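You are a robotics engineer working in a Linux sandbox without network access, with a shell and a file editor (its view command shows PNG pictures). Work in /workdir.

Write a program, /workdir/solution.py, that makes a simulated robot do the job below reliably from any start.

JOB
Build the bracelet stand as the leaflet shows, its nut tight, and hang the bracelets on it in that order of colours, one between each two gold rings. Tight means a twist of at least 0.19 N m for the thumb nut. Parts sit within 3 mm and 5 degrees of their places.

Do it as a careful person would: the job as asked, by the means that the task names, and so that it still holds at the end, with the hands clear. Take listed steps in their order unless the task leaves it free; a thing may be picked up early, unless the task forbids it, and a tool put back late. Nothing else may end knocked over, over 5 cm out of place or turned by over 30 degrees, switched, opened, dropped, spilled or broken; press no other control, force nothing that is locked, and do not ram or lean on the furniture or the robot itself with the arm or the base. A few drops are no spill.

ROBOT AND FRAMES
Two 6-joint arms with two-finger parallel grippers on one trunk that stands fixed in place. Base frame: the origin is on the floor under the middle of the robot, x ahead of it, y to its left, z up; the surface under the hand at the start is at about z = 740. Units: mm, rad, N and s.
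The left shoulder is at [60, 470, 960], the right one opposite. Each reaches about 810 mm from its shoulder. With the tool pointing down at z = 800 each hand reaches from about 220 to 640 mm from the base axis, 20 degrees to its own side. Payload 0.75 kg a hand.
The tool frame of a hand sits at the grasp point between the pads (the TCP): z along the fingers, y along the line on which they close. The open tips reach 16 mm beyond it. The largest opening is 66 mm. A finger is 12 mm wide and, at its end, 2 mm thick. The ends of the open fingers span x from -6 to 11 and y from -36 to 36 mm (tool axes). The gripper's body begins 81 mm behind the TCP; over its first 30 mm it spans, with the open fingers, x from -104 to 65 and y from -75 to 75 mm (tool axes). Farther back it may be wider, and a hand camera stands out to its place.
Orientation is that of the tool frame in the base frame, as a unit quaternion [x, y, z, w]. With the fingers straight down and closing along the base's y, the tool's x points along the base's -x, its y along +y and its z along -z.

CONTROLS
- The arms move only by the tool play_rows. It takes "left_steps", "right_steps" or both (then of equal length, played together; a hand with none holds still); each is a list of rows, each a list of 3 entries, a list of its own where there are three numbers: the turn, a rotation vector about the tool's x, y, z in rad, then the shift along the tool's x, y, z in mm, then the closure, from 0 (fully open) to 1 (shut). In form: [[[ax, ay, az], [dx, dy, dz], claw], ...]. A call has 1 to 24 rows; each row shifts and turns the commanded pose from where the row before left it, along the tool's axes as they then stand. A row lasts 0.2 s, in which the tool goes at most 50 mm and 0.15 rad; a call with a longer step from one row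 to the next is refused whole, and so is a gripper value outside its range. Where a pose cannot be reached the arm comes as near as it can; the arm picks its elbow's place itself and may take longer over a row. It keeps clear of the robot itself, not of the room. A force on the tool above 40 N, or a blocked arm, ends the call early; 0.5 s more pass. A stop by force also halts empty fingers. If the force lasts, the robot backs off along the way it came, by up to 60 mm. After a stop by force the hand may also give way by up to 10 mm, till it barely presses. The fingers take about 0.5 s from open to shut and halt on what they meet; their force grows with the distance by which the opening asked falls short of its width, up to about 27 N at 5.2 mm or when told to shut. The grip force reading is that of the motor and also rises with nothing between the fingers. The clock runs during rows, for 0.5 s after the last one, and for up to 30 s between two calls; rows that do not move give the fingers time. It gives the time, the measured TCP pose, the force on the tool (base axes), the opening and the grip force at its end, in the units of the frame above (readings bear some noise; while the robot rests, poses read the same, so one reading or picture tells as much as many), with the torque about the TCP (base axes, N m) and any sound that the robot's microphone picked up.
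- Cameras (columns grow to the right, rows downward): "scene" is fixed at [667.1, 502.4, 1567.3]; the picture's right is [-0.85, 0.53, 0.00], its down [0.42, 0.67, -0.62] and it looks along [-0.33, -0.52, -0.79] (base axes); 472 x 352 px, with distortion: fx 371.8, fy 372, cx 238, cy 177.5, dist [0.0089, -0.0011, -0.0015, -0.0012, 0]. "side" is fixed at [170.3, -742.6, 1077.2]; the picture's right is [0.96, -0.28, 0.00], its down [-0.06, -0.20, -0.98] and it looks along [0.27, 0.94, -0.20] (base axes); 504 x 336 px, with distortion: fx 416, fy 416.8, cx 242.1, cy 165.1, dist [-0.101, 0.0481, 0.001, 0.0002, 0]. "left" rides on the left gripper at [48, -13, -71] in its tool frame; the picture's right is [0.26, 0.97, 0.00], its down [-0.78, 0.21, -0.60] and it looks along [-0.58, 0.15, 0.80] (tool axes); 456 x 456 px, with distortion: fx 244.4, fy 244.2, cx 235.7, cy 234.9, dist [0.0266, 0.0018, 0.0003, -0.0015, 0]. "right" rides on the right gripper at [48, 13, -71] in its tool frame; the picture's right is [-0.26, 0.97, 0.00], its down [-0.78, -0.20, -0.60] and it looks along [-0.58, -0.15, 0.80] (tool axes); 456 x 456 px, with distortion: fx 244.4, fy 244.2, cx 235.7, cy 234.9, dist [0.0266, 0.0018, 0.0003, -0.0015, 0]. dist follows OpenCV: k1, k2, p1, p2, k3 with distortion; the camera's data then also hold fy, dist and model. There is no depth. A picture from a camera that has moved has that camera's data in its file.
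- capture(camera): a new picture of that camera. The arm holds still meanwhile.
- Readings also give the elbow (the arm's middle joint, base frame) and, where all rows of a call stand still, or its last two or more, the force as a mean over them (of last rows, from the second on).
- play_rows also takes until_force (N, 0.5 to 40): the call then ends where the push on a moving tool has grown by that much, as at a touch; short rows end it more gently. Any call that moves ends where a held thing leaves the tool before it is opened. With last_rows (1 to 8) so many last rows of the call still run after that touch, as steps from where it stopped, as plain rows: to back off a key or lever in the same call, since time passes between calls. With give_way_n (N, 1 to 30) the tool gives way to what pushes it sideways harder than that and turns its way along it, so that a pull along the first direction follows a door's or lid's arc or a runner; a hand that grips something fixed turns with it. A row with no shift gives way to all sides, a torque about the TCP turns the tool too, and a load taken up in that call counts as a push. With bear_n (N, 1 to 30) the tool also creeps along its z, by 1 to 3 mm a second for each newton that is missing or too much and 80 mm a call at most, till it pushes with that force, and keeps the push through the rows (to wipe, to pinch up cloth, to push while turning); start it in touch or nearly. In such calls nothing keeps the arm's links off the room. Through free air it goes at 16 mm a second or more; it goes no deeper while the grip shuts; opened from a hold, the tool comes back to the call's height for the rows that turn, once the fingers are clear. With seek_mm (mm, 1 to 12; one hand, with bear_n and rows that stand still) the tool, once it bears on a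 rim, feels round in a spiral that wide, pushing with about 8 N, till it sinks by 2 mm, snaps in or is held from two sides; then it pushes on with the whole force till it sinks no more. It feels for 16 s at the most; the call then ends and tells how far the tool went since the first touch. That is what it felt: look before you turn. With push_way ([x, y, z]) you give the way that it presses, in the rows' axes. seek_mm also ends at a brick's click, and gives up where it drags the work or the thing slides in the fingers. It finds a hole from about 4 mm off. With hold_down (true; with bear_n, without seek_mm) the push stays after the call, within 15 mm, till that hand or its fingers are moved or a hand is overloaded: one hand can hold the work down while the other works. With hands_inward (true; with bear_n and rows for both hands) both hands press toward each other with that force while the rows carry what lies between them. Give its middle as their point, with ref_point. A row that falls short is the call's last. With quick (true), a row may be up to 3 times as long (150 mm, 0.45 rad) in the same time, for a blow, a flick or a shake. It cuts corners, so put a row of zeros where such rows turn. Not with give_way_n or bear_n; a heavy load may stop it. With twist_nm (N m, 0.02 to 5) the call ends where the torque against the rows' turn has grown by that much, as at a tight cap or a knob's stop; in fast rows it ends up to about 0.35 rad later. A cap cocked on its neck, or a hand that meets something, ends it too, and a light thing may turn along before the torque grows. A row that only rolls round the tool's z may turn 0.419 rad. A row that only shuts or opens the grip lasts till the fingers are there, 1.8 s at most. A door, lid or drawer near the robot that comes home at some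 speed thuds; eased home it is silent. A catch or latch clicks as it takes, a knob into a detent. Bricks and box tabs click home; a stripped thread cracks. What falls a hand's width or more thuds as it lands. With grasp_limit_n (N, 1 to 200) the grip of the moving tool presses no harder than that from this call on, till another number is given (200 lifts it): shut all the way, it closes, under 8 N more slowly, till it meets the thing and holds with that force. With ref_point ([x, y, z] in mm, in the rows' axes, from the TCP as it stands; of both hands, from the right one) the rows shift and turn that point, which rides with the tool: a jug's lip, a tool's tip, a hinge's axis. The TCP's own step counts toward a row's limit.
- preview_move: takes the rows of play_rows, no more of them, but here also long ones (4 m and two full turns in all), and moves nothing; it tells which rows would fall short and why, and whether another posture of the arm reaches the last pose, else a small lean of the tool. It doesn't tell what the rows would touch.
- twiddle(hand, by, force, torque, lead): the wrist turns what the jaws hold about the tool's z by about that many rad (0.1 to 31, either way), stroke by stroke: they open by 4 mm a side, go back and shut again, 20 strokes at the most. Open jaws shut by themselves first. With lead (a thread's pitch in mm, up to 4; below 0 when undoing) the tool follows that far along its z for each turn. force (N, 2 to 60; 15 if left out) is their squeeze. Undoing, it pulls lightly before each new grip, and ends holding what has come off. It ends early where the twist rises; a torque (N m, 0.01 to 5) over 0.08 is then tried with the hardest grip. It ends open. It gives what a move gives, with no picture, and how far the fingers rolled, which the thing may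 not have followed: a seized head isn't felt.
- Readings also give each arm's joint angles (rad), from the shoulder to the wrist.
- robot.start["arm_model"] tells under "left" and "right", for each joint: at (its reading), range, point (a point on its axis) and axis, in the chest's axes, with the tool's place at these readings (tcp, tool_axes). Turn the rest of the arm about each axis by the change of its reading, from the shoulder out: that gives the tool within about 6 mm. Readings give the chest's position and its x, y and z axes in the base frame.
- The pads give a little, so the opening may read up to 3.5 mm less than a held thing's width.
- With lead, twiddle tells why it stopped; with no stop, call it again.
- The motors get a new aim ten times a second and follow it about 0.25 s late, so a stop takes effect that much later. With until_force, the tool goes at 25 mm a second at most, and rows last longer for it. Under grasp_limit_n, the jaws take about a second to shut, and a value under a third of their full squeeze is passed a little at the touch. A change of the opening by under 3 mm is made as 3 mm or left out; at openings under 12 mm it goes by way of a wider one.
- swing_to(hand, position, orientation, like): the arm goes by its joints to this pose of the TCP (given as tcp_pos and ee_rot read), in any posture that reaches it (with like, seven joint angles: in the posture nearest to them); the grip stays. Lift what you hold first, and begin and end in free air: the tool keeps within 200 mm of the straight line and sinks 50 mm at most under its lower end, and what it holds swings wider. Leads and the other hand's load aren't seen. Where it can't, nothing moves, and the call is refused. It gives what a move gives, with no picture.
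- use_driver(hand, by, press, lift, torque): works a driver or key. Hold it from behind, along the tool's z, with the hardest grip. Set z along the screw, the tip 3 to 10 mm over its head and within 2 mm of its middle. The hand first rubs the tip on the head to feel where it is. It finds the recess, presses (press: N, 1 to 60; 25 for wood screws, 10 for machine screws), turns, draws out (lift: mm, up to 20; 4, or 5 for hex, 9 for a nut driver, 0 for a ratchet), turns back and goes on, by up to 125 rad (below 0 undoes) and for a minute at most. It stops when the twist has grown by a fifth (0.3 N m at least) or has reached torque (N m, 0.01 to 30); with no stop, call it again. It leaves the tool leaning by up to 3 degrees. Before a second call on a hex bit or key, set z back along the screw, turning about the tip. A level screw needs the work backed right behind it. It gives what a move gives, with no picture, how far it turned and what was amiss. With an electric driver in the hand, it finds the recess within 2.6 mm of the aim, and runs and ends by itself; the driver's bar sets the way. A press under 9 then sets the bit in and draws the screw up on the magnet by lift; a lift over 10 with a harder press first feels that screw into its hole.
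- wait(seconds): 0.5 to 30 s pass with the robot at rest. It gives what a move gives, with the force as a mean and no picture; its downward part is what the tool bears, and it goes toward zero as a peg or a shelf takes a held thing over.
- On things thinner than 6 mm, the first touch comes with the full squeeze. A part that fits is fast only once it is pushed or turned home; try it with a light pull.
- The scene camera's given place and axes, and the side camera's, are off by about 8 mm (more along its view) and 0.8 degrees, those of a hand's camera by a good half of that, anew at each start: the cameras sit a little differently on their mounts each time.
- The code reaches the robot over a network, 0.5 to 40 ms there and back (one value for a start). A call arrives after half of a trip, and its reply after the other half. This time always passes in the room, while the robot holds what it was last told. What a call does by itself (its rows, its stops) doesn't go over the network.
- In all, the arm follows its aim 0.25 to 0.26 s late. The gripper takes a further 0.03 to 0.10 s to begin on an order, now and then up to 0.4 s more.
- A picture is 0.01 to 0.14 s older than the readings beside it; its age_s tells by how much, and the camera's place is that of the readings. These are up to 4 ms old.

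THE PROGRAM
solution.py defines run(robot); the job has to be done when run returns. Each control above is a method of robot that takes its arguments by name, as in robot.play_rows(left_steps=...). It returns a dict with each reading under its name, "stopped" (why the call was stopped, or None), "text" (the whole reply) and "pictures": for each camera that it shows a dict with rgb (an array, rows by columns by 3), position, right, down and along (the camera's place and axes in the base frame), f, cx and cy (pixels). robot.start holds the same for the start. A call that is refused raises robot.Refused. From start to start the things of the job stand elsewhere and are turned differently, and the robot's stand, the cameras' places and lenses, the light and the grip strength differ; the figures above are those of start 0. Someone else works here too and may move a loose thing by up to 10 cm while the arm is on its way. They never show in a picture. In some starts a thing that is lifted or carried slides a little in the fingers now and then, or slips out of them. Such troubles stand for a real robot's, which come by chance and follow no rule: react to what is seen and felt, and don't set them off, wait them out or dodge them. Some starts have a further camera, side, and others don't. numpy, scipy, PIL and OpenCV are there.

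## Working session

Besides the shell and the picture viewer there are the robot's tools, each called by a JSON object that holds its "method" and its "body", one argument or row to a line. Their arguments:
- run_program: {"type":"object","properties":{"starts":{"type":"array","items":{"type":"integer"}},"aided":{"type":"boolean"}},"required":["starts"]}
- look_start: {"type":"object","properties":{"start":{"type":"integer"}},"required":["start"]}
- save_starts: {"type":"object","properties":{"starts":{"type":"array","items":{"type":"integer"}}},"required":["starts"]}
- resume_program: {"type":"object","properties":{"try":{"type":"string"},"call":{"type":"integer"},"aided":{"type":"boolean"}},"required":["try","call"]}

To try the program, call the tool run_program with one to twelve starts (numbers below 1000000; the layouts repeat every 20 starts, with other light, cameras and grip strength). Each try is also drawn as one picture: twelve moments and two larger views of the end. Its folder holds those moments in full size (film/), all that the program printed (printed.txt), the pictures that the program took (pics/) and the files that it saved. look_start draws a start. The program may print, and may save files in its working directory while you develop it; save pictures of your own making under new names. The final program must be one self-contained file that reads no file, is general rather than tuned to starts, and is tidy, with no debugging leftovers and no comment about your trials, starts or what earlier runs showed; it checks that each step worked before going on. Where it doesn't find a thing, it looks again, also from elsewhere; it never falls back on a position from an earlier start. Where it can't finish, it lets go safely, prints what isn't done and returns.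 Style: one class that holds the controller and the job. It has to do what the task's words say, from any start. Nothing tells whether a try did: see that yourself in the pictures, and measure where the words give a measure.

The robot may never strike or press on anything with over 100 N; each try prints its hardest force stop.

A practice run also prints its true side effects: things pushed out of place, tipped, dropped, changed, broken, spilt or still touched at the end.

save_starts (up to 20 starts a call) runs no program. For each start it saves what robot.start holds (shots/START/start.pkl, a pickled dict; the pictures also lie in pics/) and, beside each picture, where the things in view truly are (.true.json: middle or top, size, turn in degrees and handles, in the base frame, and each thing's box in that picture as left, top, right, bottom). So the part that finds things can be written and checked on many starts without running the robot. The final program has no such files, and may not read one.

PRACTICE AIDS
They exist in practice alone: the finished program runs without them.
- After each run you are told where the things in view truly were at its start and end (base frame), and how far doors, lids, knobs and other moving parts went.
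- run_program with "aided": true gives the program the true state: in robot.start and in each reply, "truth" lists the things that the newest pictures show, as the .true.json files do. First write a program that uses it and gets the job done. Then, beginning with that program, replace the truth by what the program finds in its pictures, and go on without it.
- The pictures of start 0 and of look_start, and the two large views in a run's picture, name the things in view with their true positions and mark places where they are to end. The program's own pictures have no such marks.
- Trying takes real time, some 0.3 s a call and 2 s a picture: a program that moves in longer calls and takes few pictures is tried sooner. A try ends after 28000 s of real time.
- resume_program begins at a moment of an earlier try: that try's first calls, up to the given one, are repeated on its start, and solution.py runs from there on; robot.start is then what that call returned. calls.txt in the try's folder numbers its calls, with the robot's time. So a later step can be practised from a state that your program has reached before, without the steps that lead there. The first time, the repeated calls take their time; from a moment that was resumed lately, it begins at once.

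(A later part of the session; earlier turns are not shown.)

```bash
cd /workdir; cat src/c_core.py
```

```text
# ---------------------------------------------------------------- the job

# How far each joint rests from its aim (mrad): a steady part and its growth with the weight's
# torque, then the play that friction leaves to either side, and its growth.
JOINT_LAG = np.array([(0, 0, 2.2, 0), (-9, 2.2, 2.9, 1.4), (-1, 0, 3, 1.0),
                      (0, 0, 2.2, 0), (1, 0, 2.7, 0), (0, 0, 2, 0)]) / 1000
JOINT_LEVERS = np.array([600, 600, 450, 100, 200, 80])
NEUTRAL = np.array([0, 0, 0, 0, 0.6, 0])
SWAY = np.diag([1.2e-3, 1.2e-3, 1.5e-3, 2.5e-3, 2.5e-3, 2.5e-3]) ** 2
STRAIN = np.diag([2e-3, 2e-3, 3e-3, 8e-3, 8e-3, 6e-3]) ** 2



# Places on the board to look at: first those that cover it, then others in between.
SURVEYS = (((-10, 200), (-10, -200), (120, 200), (120, -200), (-140, 190), (-140, -190), (130, 0), (-100, -1)),
           ((60, 300), (60, -300), (-80, 310), (-80, -310), (60, 90), (60, -90), (170, 110), (170, -110),
            (170, 300), (170, -300), (-170, 60)))
FOOT_PLAY = spread((1.5, 1.5, 0.01), (0.01, 0.01, 1))
RACKED = spread((1.5, 1, 1), (3, 8, 2))
FLAT = np.diag([1, 1, 0.01, 0.01, 0.01, 1])
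IN_FINGERS = spread((1, 0.2, 1), (0.5, 1.5, 0.5))
DETOUR = 20
TIGHT = 0.19
POST_PLAY = spread((0.4, 0.4, 0.3), (1, 1, 2))


class Mishap(Exception):
    """Something did not go as planned."""


class Lost(Mishap):
    """A thing is no longer where it was thought to be."""

    def __init__(self, name):
        super().__init__(f'the {name} is not where it was')
        self.name = name


class StandBuilder:
    """Holds the controller and the job."""

    def __init__(self, robot):
        self.robot, self.reading = robot, robot.start
        self.random = np.random.default_rng(1)
        self.value, self.parent, self.slot, self.shapes = {}, {}, {}, {}
        self.covariance = np.zeros((0, 0))
        self.aim, self.opening, self.lag, self.lag_doubt = {}, {}, {}, {}
        self.touching = dict.fromkeys(HANDS, False)
        self.seats, self.lying, self.done = {}, set(), []
        for hand in HANDS:
            self.aim[hand], self.opening[hand] = self.read_pose(hand), WIDEST
            self.lag[hand] = JOINT_LAG.copy()
            self.lag_doubt[hand] = np.tile(np.diag([3e-3, 5e-4, 1e-3, 3e-4]) ** 2, (6, 1, 1))
            self.add(hand + ' zero', np.zeros(6), np.diag(np.array([1.5, 1.5, 1.5, 3, 2.5, 2.5]) * DEG) ** 2)
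            self.add(hand + ' sag', np.zeros(6), np.diag(np.array([.01, .2, .3, 1, 1, 1]) * DEG) ** 2)
            self.add(hand + ' sway', np.zeros(6), SWAY)
            mount = inverse(self.read_pose(hand)) @ camera_pose(robot.start['pictures'][hand])
            self.add(hand + ' camera', mount, spread(4.5, 0.35), hand)
        self.add('scene camera', camera_pose(robot.start['pictures']['scene']), spread((8, 8, 14), 0.8))

    # ------------------------------------------------------------ where things are
    # One Kalman filter holds the errors of both arms' joints, the cameras' mounts and the pose of
    # every part, each in the axes of what carries it.

    def add(self, name, value, covariance, parent=None, thing=None):
        if name not in self.slot:
            self.slot[name] = slice(len(self.covariance), len(self.covariance) + 6)
            self.covariance = np.pad(self.covariance, (0, 6))
        slot = self.slot[name]
        self.covariance[slot], self.covariance[:, slot] = 0, 0
        self.covariance[slot, slot] = covariance
        self.value[name], self.parent[name] = value, parent
        if thing:
            self.shapes[name] = thing

    def memory(self):
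        return [part.copy() for part in (self.value, self.parent, self.slot, self.shapes, self.covariance)]

    def recall(self, memory):
        self.value, self.parent, self.slot, self.shapes, self.covariance = (part.copy() for part in memory)

    def read_pose(self, hand):
        return pose(self.reading[hand + '_tcp_pos'],
                    Rotation.from_quat(self.reading[hand + '_ee_rot']).as_matrix())

    def read_joints(self, hand):
        return np.delete(self.reading[hand + '_joint angles'], 2) * JOINT_SIGNS[hand]

    def width(self, hand):
        return self.reading[hand + '_gripper_width']

    def joint_error(self, hand, q):
        return (self.value[hand + ' zero'] + self.value[hand + ' sway']
                + self.value[hand + ' sag'] * weight_torques(hand, q))

    def joints(self, hand):
        """The true joint angles, as far as they are known."""
        q = self.read_joints(hand)
        return q + self.joint_error(hand, q)

    def where(self, name):
        """The pose of a hand, a camera or a part in the base frame."""
        if name is None:
            return np.eye(4)
        if name in HANDS:
            return chain(name, self.joints(name))[0]
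        return self.where(self.parent[name]) @ self.value[name]

    def sensitivity(self, name):
        """How the state moves a thing, as twists in the base frame."""
        if name in self.parent:
            twists = self.sensitivity(self.parent[name])
            twists[:, self.slot[name]] += adjoint(self.where(name))
            return twists
        twists = np.zeros((6, len(self.covariance)))
        if name in HANDS:
            q = self.joints(name)
            _, axes, points = chain(name, q)
            screws = np.c_[np.cross(points, axes), axes].T
            twists[:, self.slot[name + ' zero']] = twists[:, self.slot[name + ' sway']] = screws
            twists[:, self.slot[name + ' sag']] = screws * weight_torques(name, q)
        return twists

    def relative(self, name, base):
        """The pose of a thing in the axes of base, and how the state moves it in its own axes."""
        at = self.where(name)
        return (inverse(self.where(base)) @ at,
                adjoint(inverse(at)) @ (self.sensitivity(name) - self.sensitivity(base)))

    def doubt(self, name, base):
        rows = self.relative(name, base)[1]
        return rows @ self.covariance @ rows.T

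    def attach(self, name, parent):
        """From now on the thing moves with the parent."""
        step = np.eye(len(self.covariance))
        self.value[name], step[self.slot[name]] = self.relative(name, parent)
        self.covariance, self.parent[name] = step @ self.covariance @ step.T, parent
        self.lying.discard(name)

    def loosen(self, name, covariance):
        self.covariance[self.slot[name], self.slot[name]] += covariance

    def fade(self, name, kept, rest, play):
        """Lets a thing stray round its rest, within its play."""
        slot, value = self.slot[name], self.value[name]
        self.value[name] = value * kept if rest is None else rest @ motion(between(rest, value) * kept)
        self.covariance[slot] *= kept
        self.covariance[:, slot] *= kept
        self.loosen(name, play * (1 - kept ** 2))

    def update(self, rows, information, gradient):
        shared = self.covariance @ rows.T
        gain = shared @ np.linalg.inv(np.eye(6) + information @ rows @ shared)
        self.covariance -= gain @ information @ shared.T
        self.covariance = (self.covariance + self.covariance.T) / 2
        change = gain @ gradient
        for name, slot in self.slot.items():
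            value = self.value[name]
            self.value[name] = value + change[slot] if value.ndim == 1 else value @ motion(change[slot])

    def held(self, hand):
        return [name for name in self.shapes if self.parent[name] == hand]

    def arm(self, hand, q=None, opening=None):
        """The shapes of an arm with their poses: two fingers, the palm, the forearm."""
        tool, axes, points = chain(hand, self.joints(hand) if q is None else q)
        half = (self.width(hand) if opening is None else opening) / 2
        forearm = pose(points[2], np.c_[np.cross(axes[2], axes[3]), axes[2], axes[3]])
        return [(FINGERS[sign], tool @ pose((0, sign * half, 0))) for sign in (1, -1)] + [
            (PALMS[hand], tool), (LINK, forearm)]

    # ------------------------------------------------------------ seeing

    def screen(self, name, camera, margin=0.3):
        """The solids that may hide a thing from a camera, grown a little where they are others."""
        placed = [(thing, self.where(other), -0.35 if other == name else margin)
                  for other, thing in self.shapes.items()]
        for hand in HANDS:
            own = hand == self.parent[camera]
            placed += [(thing, at, 0.7 if own else 2.) for thing, at in self.arm(hand)[:2 if own else 4]]
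        return gather(placed)

    def visible_contour(self, picture, name, at, solids):
        """The contour points of a thing that the picture shows, if its pose in the camera is at."""
        eye = self.where(picture['camera'])[:3, 3]
        own = self.where(picture['camera']) @ at
        for spacing in (5, 2.5):
            points, tangents, line = contour(picture, self.shapes[name], inverse(at)[:3, 3], spacing)
            keep = np.flatnonzero(in_view(picture, apply(at, points)))
            keep = keep[~hidden(eye, apply(own, points[keep]), solids)]
            if len(keep) > 50:
                break
        return points[keep], tangents[keep], line[keep]

    def fit(self, picture, name, slack, searches=1):
        """Fits a thing to a picture, allowing for it to have moved by the slack."""
        camera, own = picture['camera'], self.value[name]
        prior, rows = self.relative(name, camera)
        points, tangents, line = self.visible_contour(picture, name, prior, self.screen(name, camera))
        if len(points) < 15:
            return None
        covariance = rows @ self.covariance @ rows.T + slack + spread(0.5, 0.1)
        fits = [fine_fit(picture, prior, prior, covariance, points, tangents, line)]
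        for search in range(searches):
            if search and fits[0].share > 0.55:
                break
            some = self.random.permutation(len(points))[:250]
            start = rough_fits(picture, prior, covariance, points[some], tangents[some], self.random)
            self.value[name] = own @ inverse(prior) @ start
            seen = self.visible_contour(picture, name, start, self.screen(name, camera))
            self.value[name] = own
            if len(seen[0]) >= 15:
                fits.append(fine_fit(picture, start, prior, covariance, *seen))
        most = max(fit.points for fit in fits)
        return max(fits, key=lambda fit: (fit.count - 0.3 * fit.points) / most - 0.012 * fit.strain)

    def track(self, picture, name, slack=0, least=0.42):
        """Corrects the estimate by what a picture shows of a thing. Tells whether it is there,
        or None where the picture shows too little."""
        fit = self.fit(picture, name, slack, searches=3)
        self.note_fit(picture, name, fit)
        if fit and fit.share > least:
            self.take_in(picture, name, fit, slack)
            return True
        return False if fit and fit.points * (0.52 - fit.share) > 10 else None

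    def take_in(self, picture, name, fit, slack=0):
        """Updates the estimate by a fit. If the fit surprises, the thing has moved by its slack.
        If that does not explain it either, it counts for less."""
        rows = self.relative(name, picture['camera'])[1]
        covariance = rows @ self.covariance @ rows.T
        noise = np.linalg.inv(fit.information + np.linalg.inv(spread(100, 100)))
        error, noise = noise @ fit.gradient, noise + fit.lasting

        def misfit(doubt):
            return error @ np.linalg.solve(doubt, error)

        def surprise(doubt):
            return misfit(doubt) + np.linalg.slogdet(doubt)[1]

        fit.surprise = misfit(noise + covariance)
        if surprise(noise + covariance) - surprise(noise + covariance + slack) > 12:
            self.loosen(name, slack)
            covariance = covariance + slack
        fit.surprise2 = misfit(noise + covariance)
        while misfit(noise + covariance) > 20:
            noise = noise * 2
        information = np.linalg.inv(noise)
        self.update(rows, information, information @ error)

    def note_fit(self, picture, name, fit):
        pass

    def find_fingers(self, picture):
        """Tells from the fingers' edges how the camera sits on its hand."""
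        hand = self.parent[picture['camera']]
        prior, rows = self.relative(hand, picture['camera'])
        covariance = rows @ self.covariance @ rows.T
        thing = SimpleNamespace(rods=[], beads=[], edges=np.concatenate(
            [FINGERS[sign].edges + (0, sign * self.width(hand) / 2, 0) for sign in (1, -1)]))
        points, tangents, line = contour(picture, thing, inverse(prior)[:3, 3], 6)
        keep = in_view(picture, apply(prior, points), 20)
        points, tangents, line = points[keep], tangents[keep], line[keep]
        fits = [fine_fit(picture, rough_fits(picture, prior, covariance, points, tangents, self.random),
                         prior, covariance, points, tangents, line) for _ in range(3)]
        fit = max(fits, key=lambda fit: fit.share)
        self.note_fit(picture, 'fingers', fit)
        if fit.share > 0.6:
            self.update(rows, fit.information / 2, fit.gradient / 2)
        return fit.share > 0.6

    def capture(self, camera):
        return dict(self.robot.capture(camera=camera)['pictures'][camera], camera=camera + ' camera')

    def leeway(self, name, shift):
        """The covariance of a part's having moved by about shift, in the ways that are open to it."""
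        if self.parent[name] in HANDS:
            lever = adjoint(inverse(self.value[name]) @ pose(PINCH))
            return lever @ IN_FINGERS @ lever.T * shift ** 2
        return spread(shift, shift * 80 / SHAPES[name].size) * (FLAT if name in self.lying else 1)

    def look(self, hand, *names, slack=1.):
        """Takes a picture and tracks the board, what stands of the stand, and the parts named, which
        may have moved by about slack (mm). Tells for each whether it was found.

        If one is missing, it tries again in another order, and allows for more."""
        self.picture, before, tries = self.capture(hand), self.memory(), []
        for order, more in ((1, 0), (-1, 1), (1, 2), (-1, 6)):
            self.recall(before)
            for arm in HANDS:
                self.loosen(arm + ' sway', STRAIN * more)
            slacks = {'board': 0, 'foot': FOOT_PLAY * (1 + more), **dict.fromkeys(self.seats, 0),
                      **{name: self.leeway(name, slack + more) for name in names}}
            found = {name: self.track(self.picture, name, slacks[name], 0.42 + more / 60)
                     for name in list(slacks)[::order]}
            tries.append((sum(map(bool, found.values())), found, self.memory()))
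            if False not in found.values():
                break
        _, found, best = max(tries, key=itemgetter(0))
        self.recall(best)
        for name in ('board', 'foot'):
            if found[name] is False and self.track(self.capture('scene'), name) is False:
                raise Lost(name)
        return found

    # ------------------------------------------------------------ moving

    def play(self, hand, rows, **options):
        before = self.read_joints(hand)
        try:
            self.reading = self.robot.play_rows(**{hand + '_steps': rows}, **options)
        except self.robot.Refused as refusal:
            raise Mishap(str(refusal)) from refusal
        kept = 0.95 * np.exp(-norm(self.read_joints(hand) - before) / 0.5)
        self.fade(hand + ' sway', kept, None, SWAY)
        self.loosen(hand + ' zero', SWAY * (1 - kept ** 2) * 0.02)
        for name, seat in self.seats.items():
            self.fade(name, 0.8, *seat)
        if self.reading['stopped']:
            self.aim[hand] = self.read_pose(hand)
            raise Mishap(self.reading['stopped'])
        if 'out of reach' in self.reading['text']:
            q = self.read_joints(hand)
            self.aim[hand] = chain(hand, q - (self.lag_terms(hand, q, np.zeros(6)) * self.lag[hand]).sum(1))[0]
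            raise Mishap('the arm fell short')

    def shake_up(self, hand):
        """Allows for the joints' giving way under a push."""
        self.loosen(hand + ' sway', STRAIN)

    def lag_terms(self, hand, q, way):
        torque = weight_torques(hand, q)
        return np.c_[np.ones(6), torque, -way, -way * abs(torque)]

    def follow(self, hand, path, free=True, **options):
        """Leads an arm along a path of true joint angles, aiming past the joints' sag and play.

        After a move in free air, it learns from where the arm came to rest."""
        q = start = self.read_joints(hand)
        aimed = joint_angles(hand, self.aim[hand])
        steady, back = ((self.lag_terms(hand, q, np.full(6, way)) * self.lag[hand]).sum(1) for way in (0, -1))
        way = np.zeros(6) if aimed is None else np.clip((steady + aimed - q) / (back - steady), -1, 1)
        rows, closure, aim = [], 1 - self.opening[hand] / WIDEST, self.aim[hand]
        for true in path:
            last, q = q, true - self.joint_error(hand, true)
            way = np.clip(way + (q - last) / 0.0015, -1, 1)
            terms = self.lag_terms(hand, q, way)
            aimed = q - (terms * self.lag[hand]).sum(1)
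            goal = chain(hand, aimed)[0]
            step = between(aim, goal)
            for left in range(int(max(norm(step[:3]) / 48, norm(step[3:]) / 0.145)) + 1, 0, -1):
                step = between(aim, goal) / left
                rows.append([step[3:].round(4).tolist(), step[:3].round(1).tolist(), closure])
                aim = aim @ motion(rows[-1][1] + rows[-1][0])
        rows += [[[0, 0, 0], [0, 0, 0], closure]] * 2
        for first in range(0, len(rows), 24):
            self.play(hand, rows[first:first + 24], **options)
        self.aim[hand] = aim
        error = self.read_joints(hand) - q
        if free and abs(error).max() < 0.06:
            self.learn_lag(hand, terms, error, abs(way) == 1, norm(q - start))
        if self.touching[hand] or not free:
            self.shake_up(hand)
        self.touching[hand] = not free
        return error

    def learn_lag(self, hand, terms, error, slid, distance):
        doubt = self.lag_doubt[hand]
        doubt[:, 0, 0] += 0.003 ** 2 * min(distance, 1) + 0.0004 ** 2
        shared = np.einsum('jab,jb->ja', doubt, terms)
        gain = shared * (slid / ((shared * terms).sum(1) + 0.0022 ** 2))[:, None]
        self.lag[hand] += gain * error[:, None]
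        doubt -= gain[:, :, None] * shared[:, None, :]

    @staticmethod
    def eased(steps):
        """Shares of a way that start and end gently, none more than 1 / steps from the last."""
        count = int(np.ceil(steps * 1.3)) + 1
        speed = np.minimum(np.sin(np.pi * (np.arange(count) + 0.5) / count), 0.6)
        return np.cumsum(speed) / speed.sum()

    def trace(self, hand, tools, **options):
        """Moves the tool through poses that lie close together, one to a row."""
        path = [self.joints(hand)]
        for start, goal in zip([self.where(hand)] + tools, tools):
            parts = int(abs(reaching(hand, goal) - path[-1]).max() / 0.3) + 1
            path += [reaching(hand, start @ motion(between(start, goal) * (k + 1) / parts)) for k in range(parts)]
        if abs(np.diff(path, axis=0)).max() > 1:
            raise Mishap('a joint is at its limit')
        return self.follow(hand, path[1:], **options)

    def move(self, hand, *goals, step=10., **options):
        """Moves the tool on straight lines through poses."""
        tools = []
        for start, goal in zip((self.where(hand),) + goals, goals):
            way = between(start, goal)
            tools += [start @ motion(way * share)
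                      for share in self.eased(max(norm(way[:3]), 250 * norm(way[3:])) / step)]
        return self.trace(hand, tools, **options)

    def set_opening(self, hand, opening, **options):
        self.opening[hand] = opening
        self.play(hand, [[[0, 0, 0], [0, 0, 0], 1 - opening / WIDEST]] * 3, **options)

    def obstacles(self, hand, but=(), postures=(None,)):
        """The solids that an arm and its load have to keep clear of, with the other arm as it
        stands or in the given postures."""
        other = OTHER[hand]
        placed = [(thing, self.where(name), 0) for name, thing in self.shapes.items()
                  if self.parent[name] not in HANDS and name not in but]
        for q in postures:
            parts = self.arm(other, q)
            placed += [(thing, at, 3) for thing, at in parts]
            placed += [(self.shapes[name], parts[2][1] @ self.value[name], 0)
                       for name in self.held(other) if name not in but]
        return gather(placed + [(SURROUNDINGS, self.site, 0), (TRUNK, np.eye(4), 0)])

    def gaps(self, hand, q, solids, opening=None):
        """How far each finger, the palm and the forearm keep from the solids, at the joint angles q."""
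        return np.array([gap(apply(at, thing.points), solids) for thing, at in self.arm(hand, q, opening)])

    def room(self, hand, q, solids):
        """How far an arm at the joint angles q, with its load, keeps from the solids."""
        loads = [gap(apply(chain(hand, q)[0] @ self.value[name], self.shapes[name].points), solids)
                 for name in self.held(hand)]
        return min(loads + list(self.gaps(hand, q, solids)))

    def route(self, hand, nodes, solids, margin):
        """The shortest free way in joint space from the first posture to the second, by way of others."""
        rooms = [self.room(hand, q, solids) for q in nodes[:2]]
        lengths = norm((np.array(nodes)[:, None] - nodes) * JOINT_LEVERS, axis=2)
        costs, checked = lengths + 60, set()

        def clear(a, b):
            for share in self.random.permutation(np.linspace(0, 1, int(lengths[a, b] / 18) + 2)):
                ends = [rooms[k] - 2 + 0.1 * lengths[a, b] * far
                        for k, far in ((a, share), (b, 1 - share)) if k < 2]
                if self.room(hand, nodes[a] + share * (nodes[b] - nodes[a]), solids) < min([margin] + ends):
                    return False
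            return True

        while True:
            previous = dijkstra(costs, indices=1, return_predecessors=True)[1]
            if previous[0] < 0:
                return None
            legs = [(0, previous[0])]
            while legs[-1][1] != 1:
                legs.append((legs[-1][1], previous[legs[-1][1]]))
            blocked = next((leg for leg in legs if leg not in checked and not clear(*leg)), None)
            if blocked is None:
                return [nodes[a] + share * (nodes[b] - nodes[a]) for a, b in legs
                        for share in self.eased(lengths[a, b] / 38)]
            checked.update(legs[:legs.index(blocked)])
            costs[blocked] = costs[blocked[::-1]] = np.inf

    def travel(self, hand, goal):
        """Takes the tool to a pose through free air, round what is in the way."""
        solids, ends = self.obstacles(hand), (self.where(hand), goal)
        nodes = [self.joints(hand), reaching(hand, goal)]
        stops = [raised(end @ pose((0, 0, -back)), up) for end in ends
                 for back, up in ((50, 0), (0, 50), (70, 70), (160, 40), (60, 160), (160, 160))]
        stops += [pose((x, y * SIDE[hand], z), tool_axes(-20 * SIDE[hand], 35)) for x, y, z in
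                  ((330, 330, 1080), (350, 160, 1090), (480, 280, 1080), (300, 200, 950))]
        for margin in (16, 14, 10, 6):
            postures = (joint_angles(hand, stop) for stop in stops)
            nodes += [q for q in postures if q is not None and self.room(hand, q, solids) > margin]
            path = self.route(hand, nodes, solids, margin)
            if path:
                return self.follow(hand, path)
            stops = [end @ motion(self.random.normal(size=6) * (size, size, size, .2, .2, .2))
                     for end in ends for size in np.linspace(20, 120, 20)]
        raise Mishap('there is no free way')

    def park(self, hand):
        rest = pose((300, 340 * SIDE[hand], 1060), tool_axes(-20 * SIDE[hand], 25))
        if norm(between(self.where(hand), rest)) > 20:
            self.travel(hand, rest)

    def viewpoint(self, hand, target, heading, dip, distance, but=(), others=()):
        """A free tool pose from which the hand's camera sees the target points, if there is one.

        The line of sight should run toward heading and down by dip, in degrees. The other hand may
        go on to the poses others, of which the first is the one to be watched."""
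        other, mount = OTHER[hand], self.value[hand + ' camera']
        postures = [joint_angles(other, tool) for tool in others] + [self.joints(other)]
        solids = self.obstacles(hand, postures=postures)
        screen = [(thing, self.where(name), -1.) for name, thing in self.shapes.items() if name not in but]
        screen += [(thing, at, 0) for thing, at in self.arm(other, postures[0])[2:]]
        picture, centre = self.robot.start['pictures'][hand], np.mean(target, axis=0)
        options = product((0, -12, 12, -25, 25, -45, 45), (0, 10, -10, 22), (1, 1.2, 1.45, 1.8),
                          (8, 16, 24, 46, 58), (0, -20, 20))
        for dh, dd, far, off, sideways in sorted(options, key=lambda o: (
                abs(o[0]) + abs(o[1]) + 50 * o[2] + abs(o[4]) / 2 + abs(o[3] - 16) / 8)):
            sight = tool_axes(heading + dh, 90 - dip - dd)
            axes = sight @ turn(-sideways * DEG, 0, 0) @ turn(0, off * DEG, 0)
            eye = centre - sight[:, 2] * distance * far
            tool = pose(eye - axes @ mount[:3, 3], axes)
            q = joint_angles(hand, tool)
            if q is None or q[4] < 0.25 or spare_angle(q) < 0.04 or stretch(hand, tool) > 596 \
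                    or not in_view(picture, apply(inverse(tool @ mount), target), 15).all():
                continue
            fingers = [(thing, at, 4) for thing, at in self.arm(hand, q)[:2]]
            if not hidden(eye, target, gather(screen + fingers)).any() and self.room(hand, q, solids) > 18:
                return tool
        return None

    def view(self, hand, *sight, **options):
        """Takes a hand to a viewpoint. Tells whether there is one."""
        if not self.held(hand) and self.opening[hand] < WIDEST:
            self.set_opening(hand, WIDEST)
        tool = self.viewpoint(hand, *sight, **options)
        if tool is not None:
            self.travel(hand, tool)
        return tool is not None
```

```bash
cd /workdir; cat src/d_find.py src/e_hands.py
```

```text
    # ------------------------------------------------------------ finding

    def discover(self, pictures, name, parent, guesses, least):
        """Tries a thing at each guess, a pose with its covariance, and keeps the best of those that
        most pictures show with a share above least. If there is none, nothing changes."""
        before, options = self.memory(), []
        self.dbg = []
        for guess, doubt in guesses:
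            self.add(name, guess, doubt, parent, SHAPES[name])
            fits = [(picture, self.fit(picture, name, 0)) for picture in pictures]
            fits = [(picture, fit) for picture, fit in fits if fit]
            good = [(picture, fit) for picture, fit in fits if fit.share > least and fit.count > 16]
            self.dbg.append((round(float(sum(f.share * f.count ** 0.3 for _, f in fits)), 2), [round(float(f.share), 2) for _, f in fits], guess[:3, 3].round().tolist(), guess[:3, 2].round(1).tolist()))
            if 2 * len(good) > len(pictures):
                rating = sum(fit.share * fit.count ** 0.3 for _, fit in fits)
                options.append((rating, guess, doubt, *good[0]))
        self.recall(before)
        self.dbg.sort(reverse=True)
        if options:
            _, guess, doubt, picture, fit = max(options, key=itemgetter(0))
            self.add(name, guess, 4 * doubt, parent, SHAPES[name])
            self.take_in(picture, name, fit)
            for picture in pictures:
                self.track(picture, name)
        self.say('FOUND' if options else 'NOT FOUND', name, self.P(name, parent) if options else '', self.dbg[:2])
        return bool(options)

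    def find_base(self, name, near):
        """Looks for the board or the foot near a pose, with the scene camera."""
        doubt = spread((35, 35, 1), (0.05, 0.05, 3)) if name == 'board' else spread((20, 20, 0.2), (0.1, 0.1, 10))
        steps = range(-100, 101, 50 if name == 'board' else 33)
        for yaws in ((0,), (-10, 10), (-30, 30), (-20, 20, -55, 55)):
            guesses = [(near @ pose((x, y, 0)) @ spun(yaw), doubt) for x, y, yaw in product(steps, steps, yaws)]
            if self.discover([self.capture('scene')], name, self.parent.get(name), guesses, 0.55):
                return
            for hand in HANDS:
                if 'board' in self.shapes and not any(map(self.progress, self.held(hand))):
                    self.park(hand)
        raise Mishap(f'the {name} is nowhere to be seen')

    def gold_spots(self, picture, name):
        """The places on and round the board where a picture shows gold that is nothing known."""
        x, y = np.mgrid[-200:220:3., -420:420:3.]
        camera = self.where(picture['camera'])
        places = apply(self.where('board'), np.stack([x, y, np.interp(board_edge(x, y), (0, 25), (13, 1))], -1))
        seen = apply(inverse(camera), places)
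        gold = pick(goldness(picture).astype(np.float32), project(picture, seen)) * in_view(picture, seen)
        some = gold > 0.1
        solids = self.screen(name, picture['camera'], margin=3)
        gold[some] *= ~hidden(camera[:3, 3], places[some], solids)
        gold[abs(board_edge(x, y)) < 7] *= 0.5
        gold = cv2.GaussianBlur(gold, (0, 0), 3.5)
        peaks = np.argwhere((gold == cv2.dilate(gold, np.ones((9, 9)))) & (gold > 0.12))
        return [(x[i, j], y[i, j]) for i, j in sorted(peaks, key=lambda ij: -gold[tuple(ij)])[:4]]

    def spot(self, picture, name):
        """Looks for the sleeve or the nut in a picture."""
        self.shapes.pop(name, None)
        half, yaws = (16, range(0, 90, 18)) if name == 'sleeve' else (11, [0])
        guesses = [guess for x, y in self.gold_spots(picture, name) for guess in resting_poses(x, y, half, yaws)]
        found = self.discover([picture], name, 'board', guesses, 0.45)
        self.lying.discard(name)
        if found and self.value[name][2, 2] > np.cos(2 * DEG):
            self.lying.add(name)
        return found

    def scan(self, x, y):
        """Looks down on a place on the board with the nearer hand. Tells whether that can be done."""
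        hand = 'left' if y >= 0 else 'right'
        target = apply(self.where('board'), corners(around(x, 55), around(y, 90), (30, 30))[::2])
        if abs(y) < 120:
            self.park(OTHER[hand])
        if not self.view(hand, target, -15 * SIDE[hand], 70, 260, but=self.shapes):
            return False
        self.look(hand)
        return True

    def keepsake(self, picture, label):
        """A hand camera's picture for later use. Its camera stays behind over the board, under the
        label, and a mask leaves out the fingers and the edges of what is known."""
        camera, unknown = picture['camera'], np.ones(picture['rgb'].shape[:2], np.float32)
        for name in self.shapes:
            at = self.relative(name, camera)[0]
            points = self.visible_contour(picture, name, at, self.screen(name, camera))[0]
            for pixel in np.rint(project(picture, apply(at, points))).astype(int):
                cv2.circle(unknown, pixel, 4, 0, cv2.FILLED)
        for thing, at in self.arm(self.parent[camera])[:2]:
            points = apply(inverse(self.where(camera)) @ at, thing.points[thing.points[:, 2] > -40])
            cv2.fillConvexPoly(unknown, cv2.convexHull(np.int32(project(picture, points))), 0)
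        self.add(label, np.eye(4), 0, camera)
        self.attach(label, 'board')
        kept = dict(picture, camera=label, eye=self.value[label], unknown=unknown)
        kept.pop('strength', None)
        return kept

    def look_round(self, target, distance, sights):
        """Pictures of target points on the board along several lines of sight (heading and dip)."""
        hand, pictures = 'left' if target[:, 1].mean() > 0 else 'right', []
        self.park(OTHER[hand])
        for heading, dip in sights:
            if self.view(hand, apply(self.where('board'), target), -heading * SIDE[hand], dip,
                         distance, but=self.shapes):
                self.look(hand)
                pictures.append(self.keepsake(self.picture, f'view {len(pictures)}'))
        self.park(hand)
        return pictures

    def usual_places(self, name):
        """The poses on the board at which a part is kept or mounted, as far as they are free."""
        mate = self.relative(ONTO[name], 'board')[0]
        if name not in BAYS:
            kept = [pose(ON_BOARD[name])] if name in ON_BOARD else []
            return kept + [mate @ at for at in COURSES[name][2:]]
        places = [pose((RACK_X, y, RING_HEIGHT)) for y in SLOTS]
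        places += [mate @ pose((0, y * np.sign(BAYS[name]), HANGING)) for y in range(31, 128, 8)]
        taken = [self.relative(other, 'board')[0] for other in BAYS if other in self.shapes]
        return [at for at in places if all(norm((at - other)[:3, 3]) > 14 for other in taken)]

    def glimpse(self, name, place):
        """The likeliest pose of a missing part round a place on the board, from afar, or None."""
        area = corners(around(place[0], 85), around(place[1], 100), (20, 20))
        pictures = self.look_round(area, 320, ((10, 75), (60, 55), (-5, 45)))
        if not pictures:
            return None
        poses = hunt(name, pictures, place, 65, self.random) + self.usual_places(name)
        guesses = [(at, spread(2, 160 / SHAPES[name].size)) for at in poses]
        if not self.discover(pictures, name, 'board', guesses, 0.42):
            return poses[0]
        self.shapes.pop(name)
        return self.value[name]

    def confirm(self, name, at):
        """Looks closely whether a part is near a pose on the board, and which way round."""
        thing = SHAPES[name]
        box = apply(at, corners(*zip(thing.points.min(0), thing.points.max(0))))
        pictures = self.look_round(box, 115 + 0.7 * thing.size, ((10, 65), (70, 45), (25, 25)))
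        if not pictures:
            return False
        poses = [at, hunt(name, pictures, box[:, :2].mean(0), 18, self.random)[0]]
        guesses = [(some @ turned, spread(2, 160 / thing.size))
                   for some in poses for turned in lookalikes(thing)]
        return self.discover(pictures, name, 'board', guesses, 0.48)

    def search(self, name):
        """Looks for a missing part, first round its last place, then all over the board."""
        self.shapes.pop(name, None)
        self.lying.discard(name)
        last = self.relative(name, 'board')[0][:2, 3] if name in self.value else np.zeros(2)
        for place in [last] + sorted(SURVEYS[0], key=lambda xy: norm(xy - last)):
            at = self.glimpse(name, np.array(place))
            if at is not None and self.confirm(name, at):
                return
        raise Mishap(f'the {name} is nowhere to be seen')

    def refit(self, name):
        """Searches the latest picture widely for how a part has slid or rolled in the fingers."""
        lever = adjoint(inverse(self.value[name]) @ pose(PINCH))
        slides = np.c_[np.zeros((41, 3)), np.linspace(-0.5, 0.5, 41), np.zeros((41, 2))]
        doubt = self.leeway(name, 3) + spread(1, 1)
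        guesses = [(self.value[name] @ motion(lever @ slide), doubt) for slide in slides]
        return self.discover([self.picture], name, self.parent[name], guesses, 0.45)

    def inspect(self, name):
        """Takes a closer look at how a small part lies."""
        place = self.where(name)[:3, 3]
        hand = 'left' if self.value[name][1, 3] > -40 else 'right'
        self.park(OTHER[hand])
        if self.view(hand, place + corners(14, 14, (8, 8)), -30 * SIDE[hand], 55, 150, but=(name,)):
            self.look(hand)
            if not self.spot(self.picture, name):
                self.search(name)

    def slot_colour(self, y):
        """The colour of the bracelet in a slot, as the latest picture shows it, or None."""
        camera = self.where(self.picture['camera'])
        ring = circle(RING_RADIUS, 1, 0, 60)
        beads = apply(self.where('board'), ring[ring[:, 2] > 5] + (RACK_X, y, RING_HEIGHT))
        seen = apply(inverse(camera), beads)
        clear = in_view(self.picture, seen) & ~hidden(camera[:3, 3], beads, self.screen(None, self.picture['camera']))
        if clear.sum() < 12:
            return None
        return np.median(pick(self.picture['rgb'], project(self.picture, seen[None, clear]))[0], axis=0)

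    def survey(self):
        """Finds the board and everything on it, and gets to know the arms on the way."""
        for hand in HANDS:
            self.find_fingers(dict(self.robot.start['pictures'][hand], camera=hand + ' camera'))
        self.find_base('board', pose((490, 40, 740 - TABLE)))
        self.site = self.where('board')
        for name, place in ON_BOARD.items():
            self.add(name, pose(place), spread((1, 1, 0.2), (0.3, 0.3, 1)), 'board', SHAPES[name])
        for name, y in zip(BAYS, SLOTS):
            self.add(name, pose((RACK_X, y, RING_HEIGHT)), RACKED, 'board', SHAPES[name])
        for hand in HANDS:
            self.park(hand)
            self.look(hand)
        for name in BAYS:
            self.shapes.pop(name)
        colours = {y: [] for y in SLOTS}
        for count, place in enumerate(SURVEYS[0] + SURVEYS[1]):
            missing = [name for name in ('sleeve', 'nut') if name not in self.shapes]
            if count >= 4 and not missing and all(colours.values()):
                break
            if self.scan(*place):
                for name in missing:
                    self.spot(self.picture, name)
                for y, seen in colours.items():
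                    seen += [colour for colour in [self.slot_colour(y)] if colour is not None]
        self.site = self.where('board')
        if not all(colours.values()):
            raise Mishap('the bracelets cannot all be seen')
        hues = np.array([hue(np.median(colours[y], axis=0)) for y in SLOTS])
        self.say('HUES', hues.round())
        misfit = hue_gap(hues[:, None], list(HUES.values()))
        for y, index in zip(SLOTS, linear_sum_assignment(misfit ** 2)[1]):
            name = list(HUES)[index]
            self.add(name, pose((RACK_X, y, RING_HEIGHT)), RACKED, 'board', SHAPES[name])

    # ------------------------------------------------------------ choosing how to hold

    def merit(self, hand, tools, opening, solids):
        """Rates tool poses by the room and the reach that they leave. Below 5 it gets tight."""
        postures = [joint_angles(hand, tool) for tool in tools]
        if any(q is None for q in postures) or abs(np.diff(postures, axis=0)).max(initial=0) > 3:
            return -np.inf
        worst = 16.
        for tool, q in zip(tools, postures):
            worst = min(worst, 606 - stretch(hand, tool),
                        2 + 80 * spare_angle(q),
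                        *self.gaps(hand, q, solids, opening) * (2.2, 2.2, 1, 1))
            if worst < -2:
                return -np.inf
        slant = np.arccos(-tools[0][2, 2]) / DEG
        return worst + 2 * min(worst - 5, 0) - abs(slant - 55) / 15 - abs(postures[0] - NEUTRAL)[3:].sum() / 3

    def best_turn(self, hand, name, tool, width):
        """How a part held with the tool so is best turned on its course: the merit and the turn."""
        base, solids = self.where(ONTO[name]), self.obstacles(hand, but=(name,), postures=())
        if name in BAYS and abs(tool[1, 2]) > 0.5:
            return -np.inf, None

        def rate(turned):
            tools = [base @ at @ turned @ tool for at in COURSES[name]]
            return self.merit(hand, tools + [tools[-1] @ pose((0, 0, -45))], width + 10, solids)

        return max(((rate(turned), turned) for turned in SYMMETRIES[name]), key=itemgetter(0))

    def best_taking(self, name, at, prospects, lift=45, postures=(), leans=(np.eye(4),)):
        """The best way to take a part that is at a pose: its merit, the hand and the hold.

        The prospects give each hand's and hold's merit for what comes after. The other arm counts
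        only in the postures given."""
        best = (-np.inf, None, None)
        for hand, after in prospects.items():
            solids = self.obstacles(hand, but=(name,), postures=postures)
            for (way, prospect), symmetry, lean in product(zip(HOLDS[name], after), SYMMETRIES[name], leans):
                if max(prospect, 16 - DETOUR) - way.cost > best[0]:
                    tool = at @ symmetry @ way.tool @ lean
                    merit = self.merit(hand, [tool, tool @ pose((0, 0, -26)), tool @ pose((0, 0, -55)),
                                              raised(tool, lift)], way.opening, solids)
                    merit = max(min(merit, prospect) + merit / 10, merit - DETOUR) - way.cost
                    if merit > best[0]:
                        best = merit, hand, SimpleNamespace(**{**vars(way), 'tool': inverse(at) @ tool})
        return best

    def prospects(self, name, hands=HANDS):
        return {hand: [self.best_turn(hand, name, way.tool, way.width)[0] for way in HOLDS[name]] for hand in hands}

    # ------------------------------------------------------------ taking and placing

    def tool_for(self, name, at):
        """The tool pose that brings a held part to a pose."""
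        return at @ inverse(self.value[name])

    def offset(self, name, at):
        """How far a part's origin is from that of a pose on its course."""
        return self.relative(name, ONTO[name])[0][:3, 3] - at[:3, 3]

    def progress(self, name):
        """The number of the next pose on a part's course, once it is on its mate. Before that, 0."""
        course = COURSES[name]
        mouth = MOUTHS[name][0] if name in MOUTHS else 2
        along = unit(course[1][:3, 3] - course[0][:3, 3])
        beyond = self.offset(name, course[mouth])
        if beyond @ along < 2 or norm(np.cross(beyond, along)) > (12 if name in BAYS else 4):
            return 0
        return min(sum(self.offset(name, at) @ along > 0 for at in course), len(course) - 2 if name in BAYS else len(course) - 1)

    def watch(self, name, slack=0.5, hands=HANDS):
        """Looks at a part with each hand. If they can see its place, it has to be there."""
        seen = [self.look(hand, name, slack=slack)[name] for hand in hands]
        if False in seen and True not in seen:
            raise Lost(name)

    def close_in(self, hand, name, goal):
        """Corrects by sight till the tool is at the pose that the function goal gives."""
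        for _ in range(3):
            self.look(hand, name)
            if norm(between(self.where(hand), goal())[:3]) < 1.5:
                return
            self.move(hand, goal(), step=3)

    def take(self, hand, name, way):
        """Brings the fingers round a part, shuts them and checks that they hold it."""
        def ready(distance=0):
            return self.where(name) @ way.tool @ pose((0, 0, -distance))

        self.set_opening(hand, way.opening)
        self.travel(hand, ready(55))
        for distance in (26, 0):
            self.watch(name, 3 if distance else 1, [hand])
            if self.merit(hand, [ready(), ready(26)], way.opening, self.obstacles(hand, but=(name,))) < -25:
                raise Mishap(f'there is no room to take the {name}')
            self.move(hand, ready(distance + 24), ready(distance), step=8 if distance else 5)
        self.close_in(hand, name, ready)
        self.set_opening(hand, 0)
        if not way.width - 5 < self.width(hand) < way.width + 2:
            raise Mishap(f'the fingers missed the {name}')
        self.shake_up(hand)
        self.touching[hand] = True
        self.attach(name, hand)
        self.loosen(name, spread(1, 160 / SHAPES[name].size))
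        self.look(hand, name)

    def release(self, hand, name, onto):
        self.attach(name, onto)
        self.set_opening(hand, min(self.width(hand) + 20, WIDEST))
        self.shake_up(hand)
        self.loosen(name, spread(1, 120 / SHAPES[name].size))

    def withdraw(self, hand):
        """Draws a hand back along its fingers, as far as the joints allow."""
        goals = [self.where(hand) @ pose((0, 0, -distance)) for distance in (45, 35, 25, 15)]
        self.move(hand, next((goal for goal in goals if joint_angles(hand, goal) is not None), goals[-1]), step=8)

    def pick_up(self, name):
        lift, at = 0.1 if self.progress(name) else 45, self.relative(name, 'board')[0]
        if name in GOLDEN and at[2, 3] < 12 and at[2, 2] > 0.7:
            self.inspect(name)
        task = name, self.where(name), self.prospects(name), lift
        merit, hand, way = self.best_taking(*task)
        if way is None:
            merit, hand, way = self.best_taking(*task, leans=LEANS)
        if way is None:
            raise Mishap(f'the {name} lies where no hand can take it')
        self.say('PICK', name, hand, round(merit, 1), (self.where(name) @ way.tool)[:3, 2] * 10, self.P(name, 'board'))
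        self.park(OTHER[hand])
        self.take(hand, name, way)
        self.move(hand, raised(self.where(hand), lift), step=5)
        self.look(hand, name, slack=3)

    def hand_over(self, name):
        """Passes a part to the other hand, holding it out so that it can be taken well."""
        giver, taker = self.parent[name], OTHER[self.parent[name]]
        side, prospects, offers = SIDE[giver], self.prospects(name, [taker]), []
        for roll, yaw, pitch in product((0, 90, -90, 45, -45, 160), (90, 45), (65, 90, 35)):
            tool = pose((370, 45 * side, 1040), tool_axes(-yaw * side, pitch, roll * side))
            q = joint_angles(giver, tool)
            if q is not None and spare_angle(q) > 0.1:
                offers.append((self.best_taking(name, tool @ self.value[name], prospects, 0, [q])[0], tool))
                if offers[-1][0] > 4:
                    break
        self.park(taker)
        self.travel(giver, max(offers, key=itemgetter(0))[1])
        self.look(giver, name, slack=3)
        merit, _, way = self.best_taking(name, self.where(name), prospects, 0, [self.joints(giver)])
        if way is None:
            raise Mishap(f'the {name} cannot be handed over')
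        self.say('OVER', name, round(merit, 1), len(offers), (self.where(name) @ way.tool)[:3, 2] * 10)
        self.take(taker, name, way)
        self.set_opening(giver, min(self.width(giver) + 20, WIDEST))
        self.withdraw(giver)
        self.park(giver)
        self.look(taker, name, slack=3)

    def put_down(self, name):
        """Lays a small part where it can be taken again in a way that suits its course. Tells
        whether there is such a place."""
        hand, prospects, board = self.parent[name], self.prospects(name), self.where('board')
        solids, options = self.obstacles(hand, but=(name,), postures=()), []
        places = [pose((x, y, 8)) for x, y in product(range(-120, 121, 15), range(-270, 271, 15))
                  if gap(apply(board, circle(25, 2, 16, 8) + (x, y, 0)), solids) > 10]
        for index in self.random.permutation(len(places) * 12):
            at = board @ places[index // 12] @ spun(30 * index) @ self.random.choice(SYMMETRIES[name])
            tool = self.tool_for(name, at)
            if self.merit(hand, [tool, raised(tool, 30), tool @ pose((0, 0, -45))], self.width(hand) + 20, solids) > 2:
                options.append((self.best_taking(name, at, prospects)[0], inverse(board) @ at))
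                if options[-1][0] > 7 - len(options) / 8:
                    break
        best = max(options, key=itemgetter(0), default=(0, None))
        if best[1] is None:
            return False
        self.say('PUT', name, best[0], best[1][:3, 3])
        self.travel(hand, self.tool_for(name, board @ raised(best[1], 30)))
        for height in (8, 0):
            self.look(hand, name)
            self.move(hand, self.tool_for(name, self.where('board') @ raised(best[1], height)), step=4, free=height > 0)
        self.release(hand, name, 'board')
        self.withdraw(hand)
        self.look(hand, name, slack=3)
        return True

    def fetch(self, name):
        """Gets a part into a hand that can bring it to its place.

        Gives that hand, and a function that tells the tool's pose for a pose on the part's course."""
        for least in (0, -4, -8, -8):
            if self.parent[name] not in HANDS:
                self.pick_up(name)
            hand = self.parent[name]
            if self.progress(name):
                now = self.relative(name, ONTO[name])[0]
                merit, turned = 1, min(SYMMETRIES[name], key=lambda spin: norm(between(spin, now)[3:]))
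            else:
                merit, turned = self.best_turn(hand, name, inverse(self.value[name]), self.width(hand))
            self.say('TURN', name, hand, round(merit, 1), 'width', self.width(hand), 'yaw', round((yaw_of(turned, 1) + 45) % 90 - 45))
            if merit > least:
                return hand, lambda at: self.tool_for(name, self.where(ONTO[name]) @ at @ turned)
            if name not in GOLDEN or not self.put_down(name):
                self.hand_over(name)
        raise Mishap(f'no hand can bring the {name} to its place')
```

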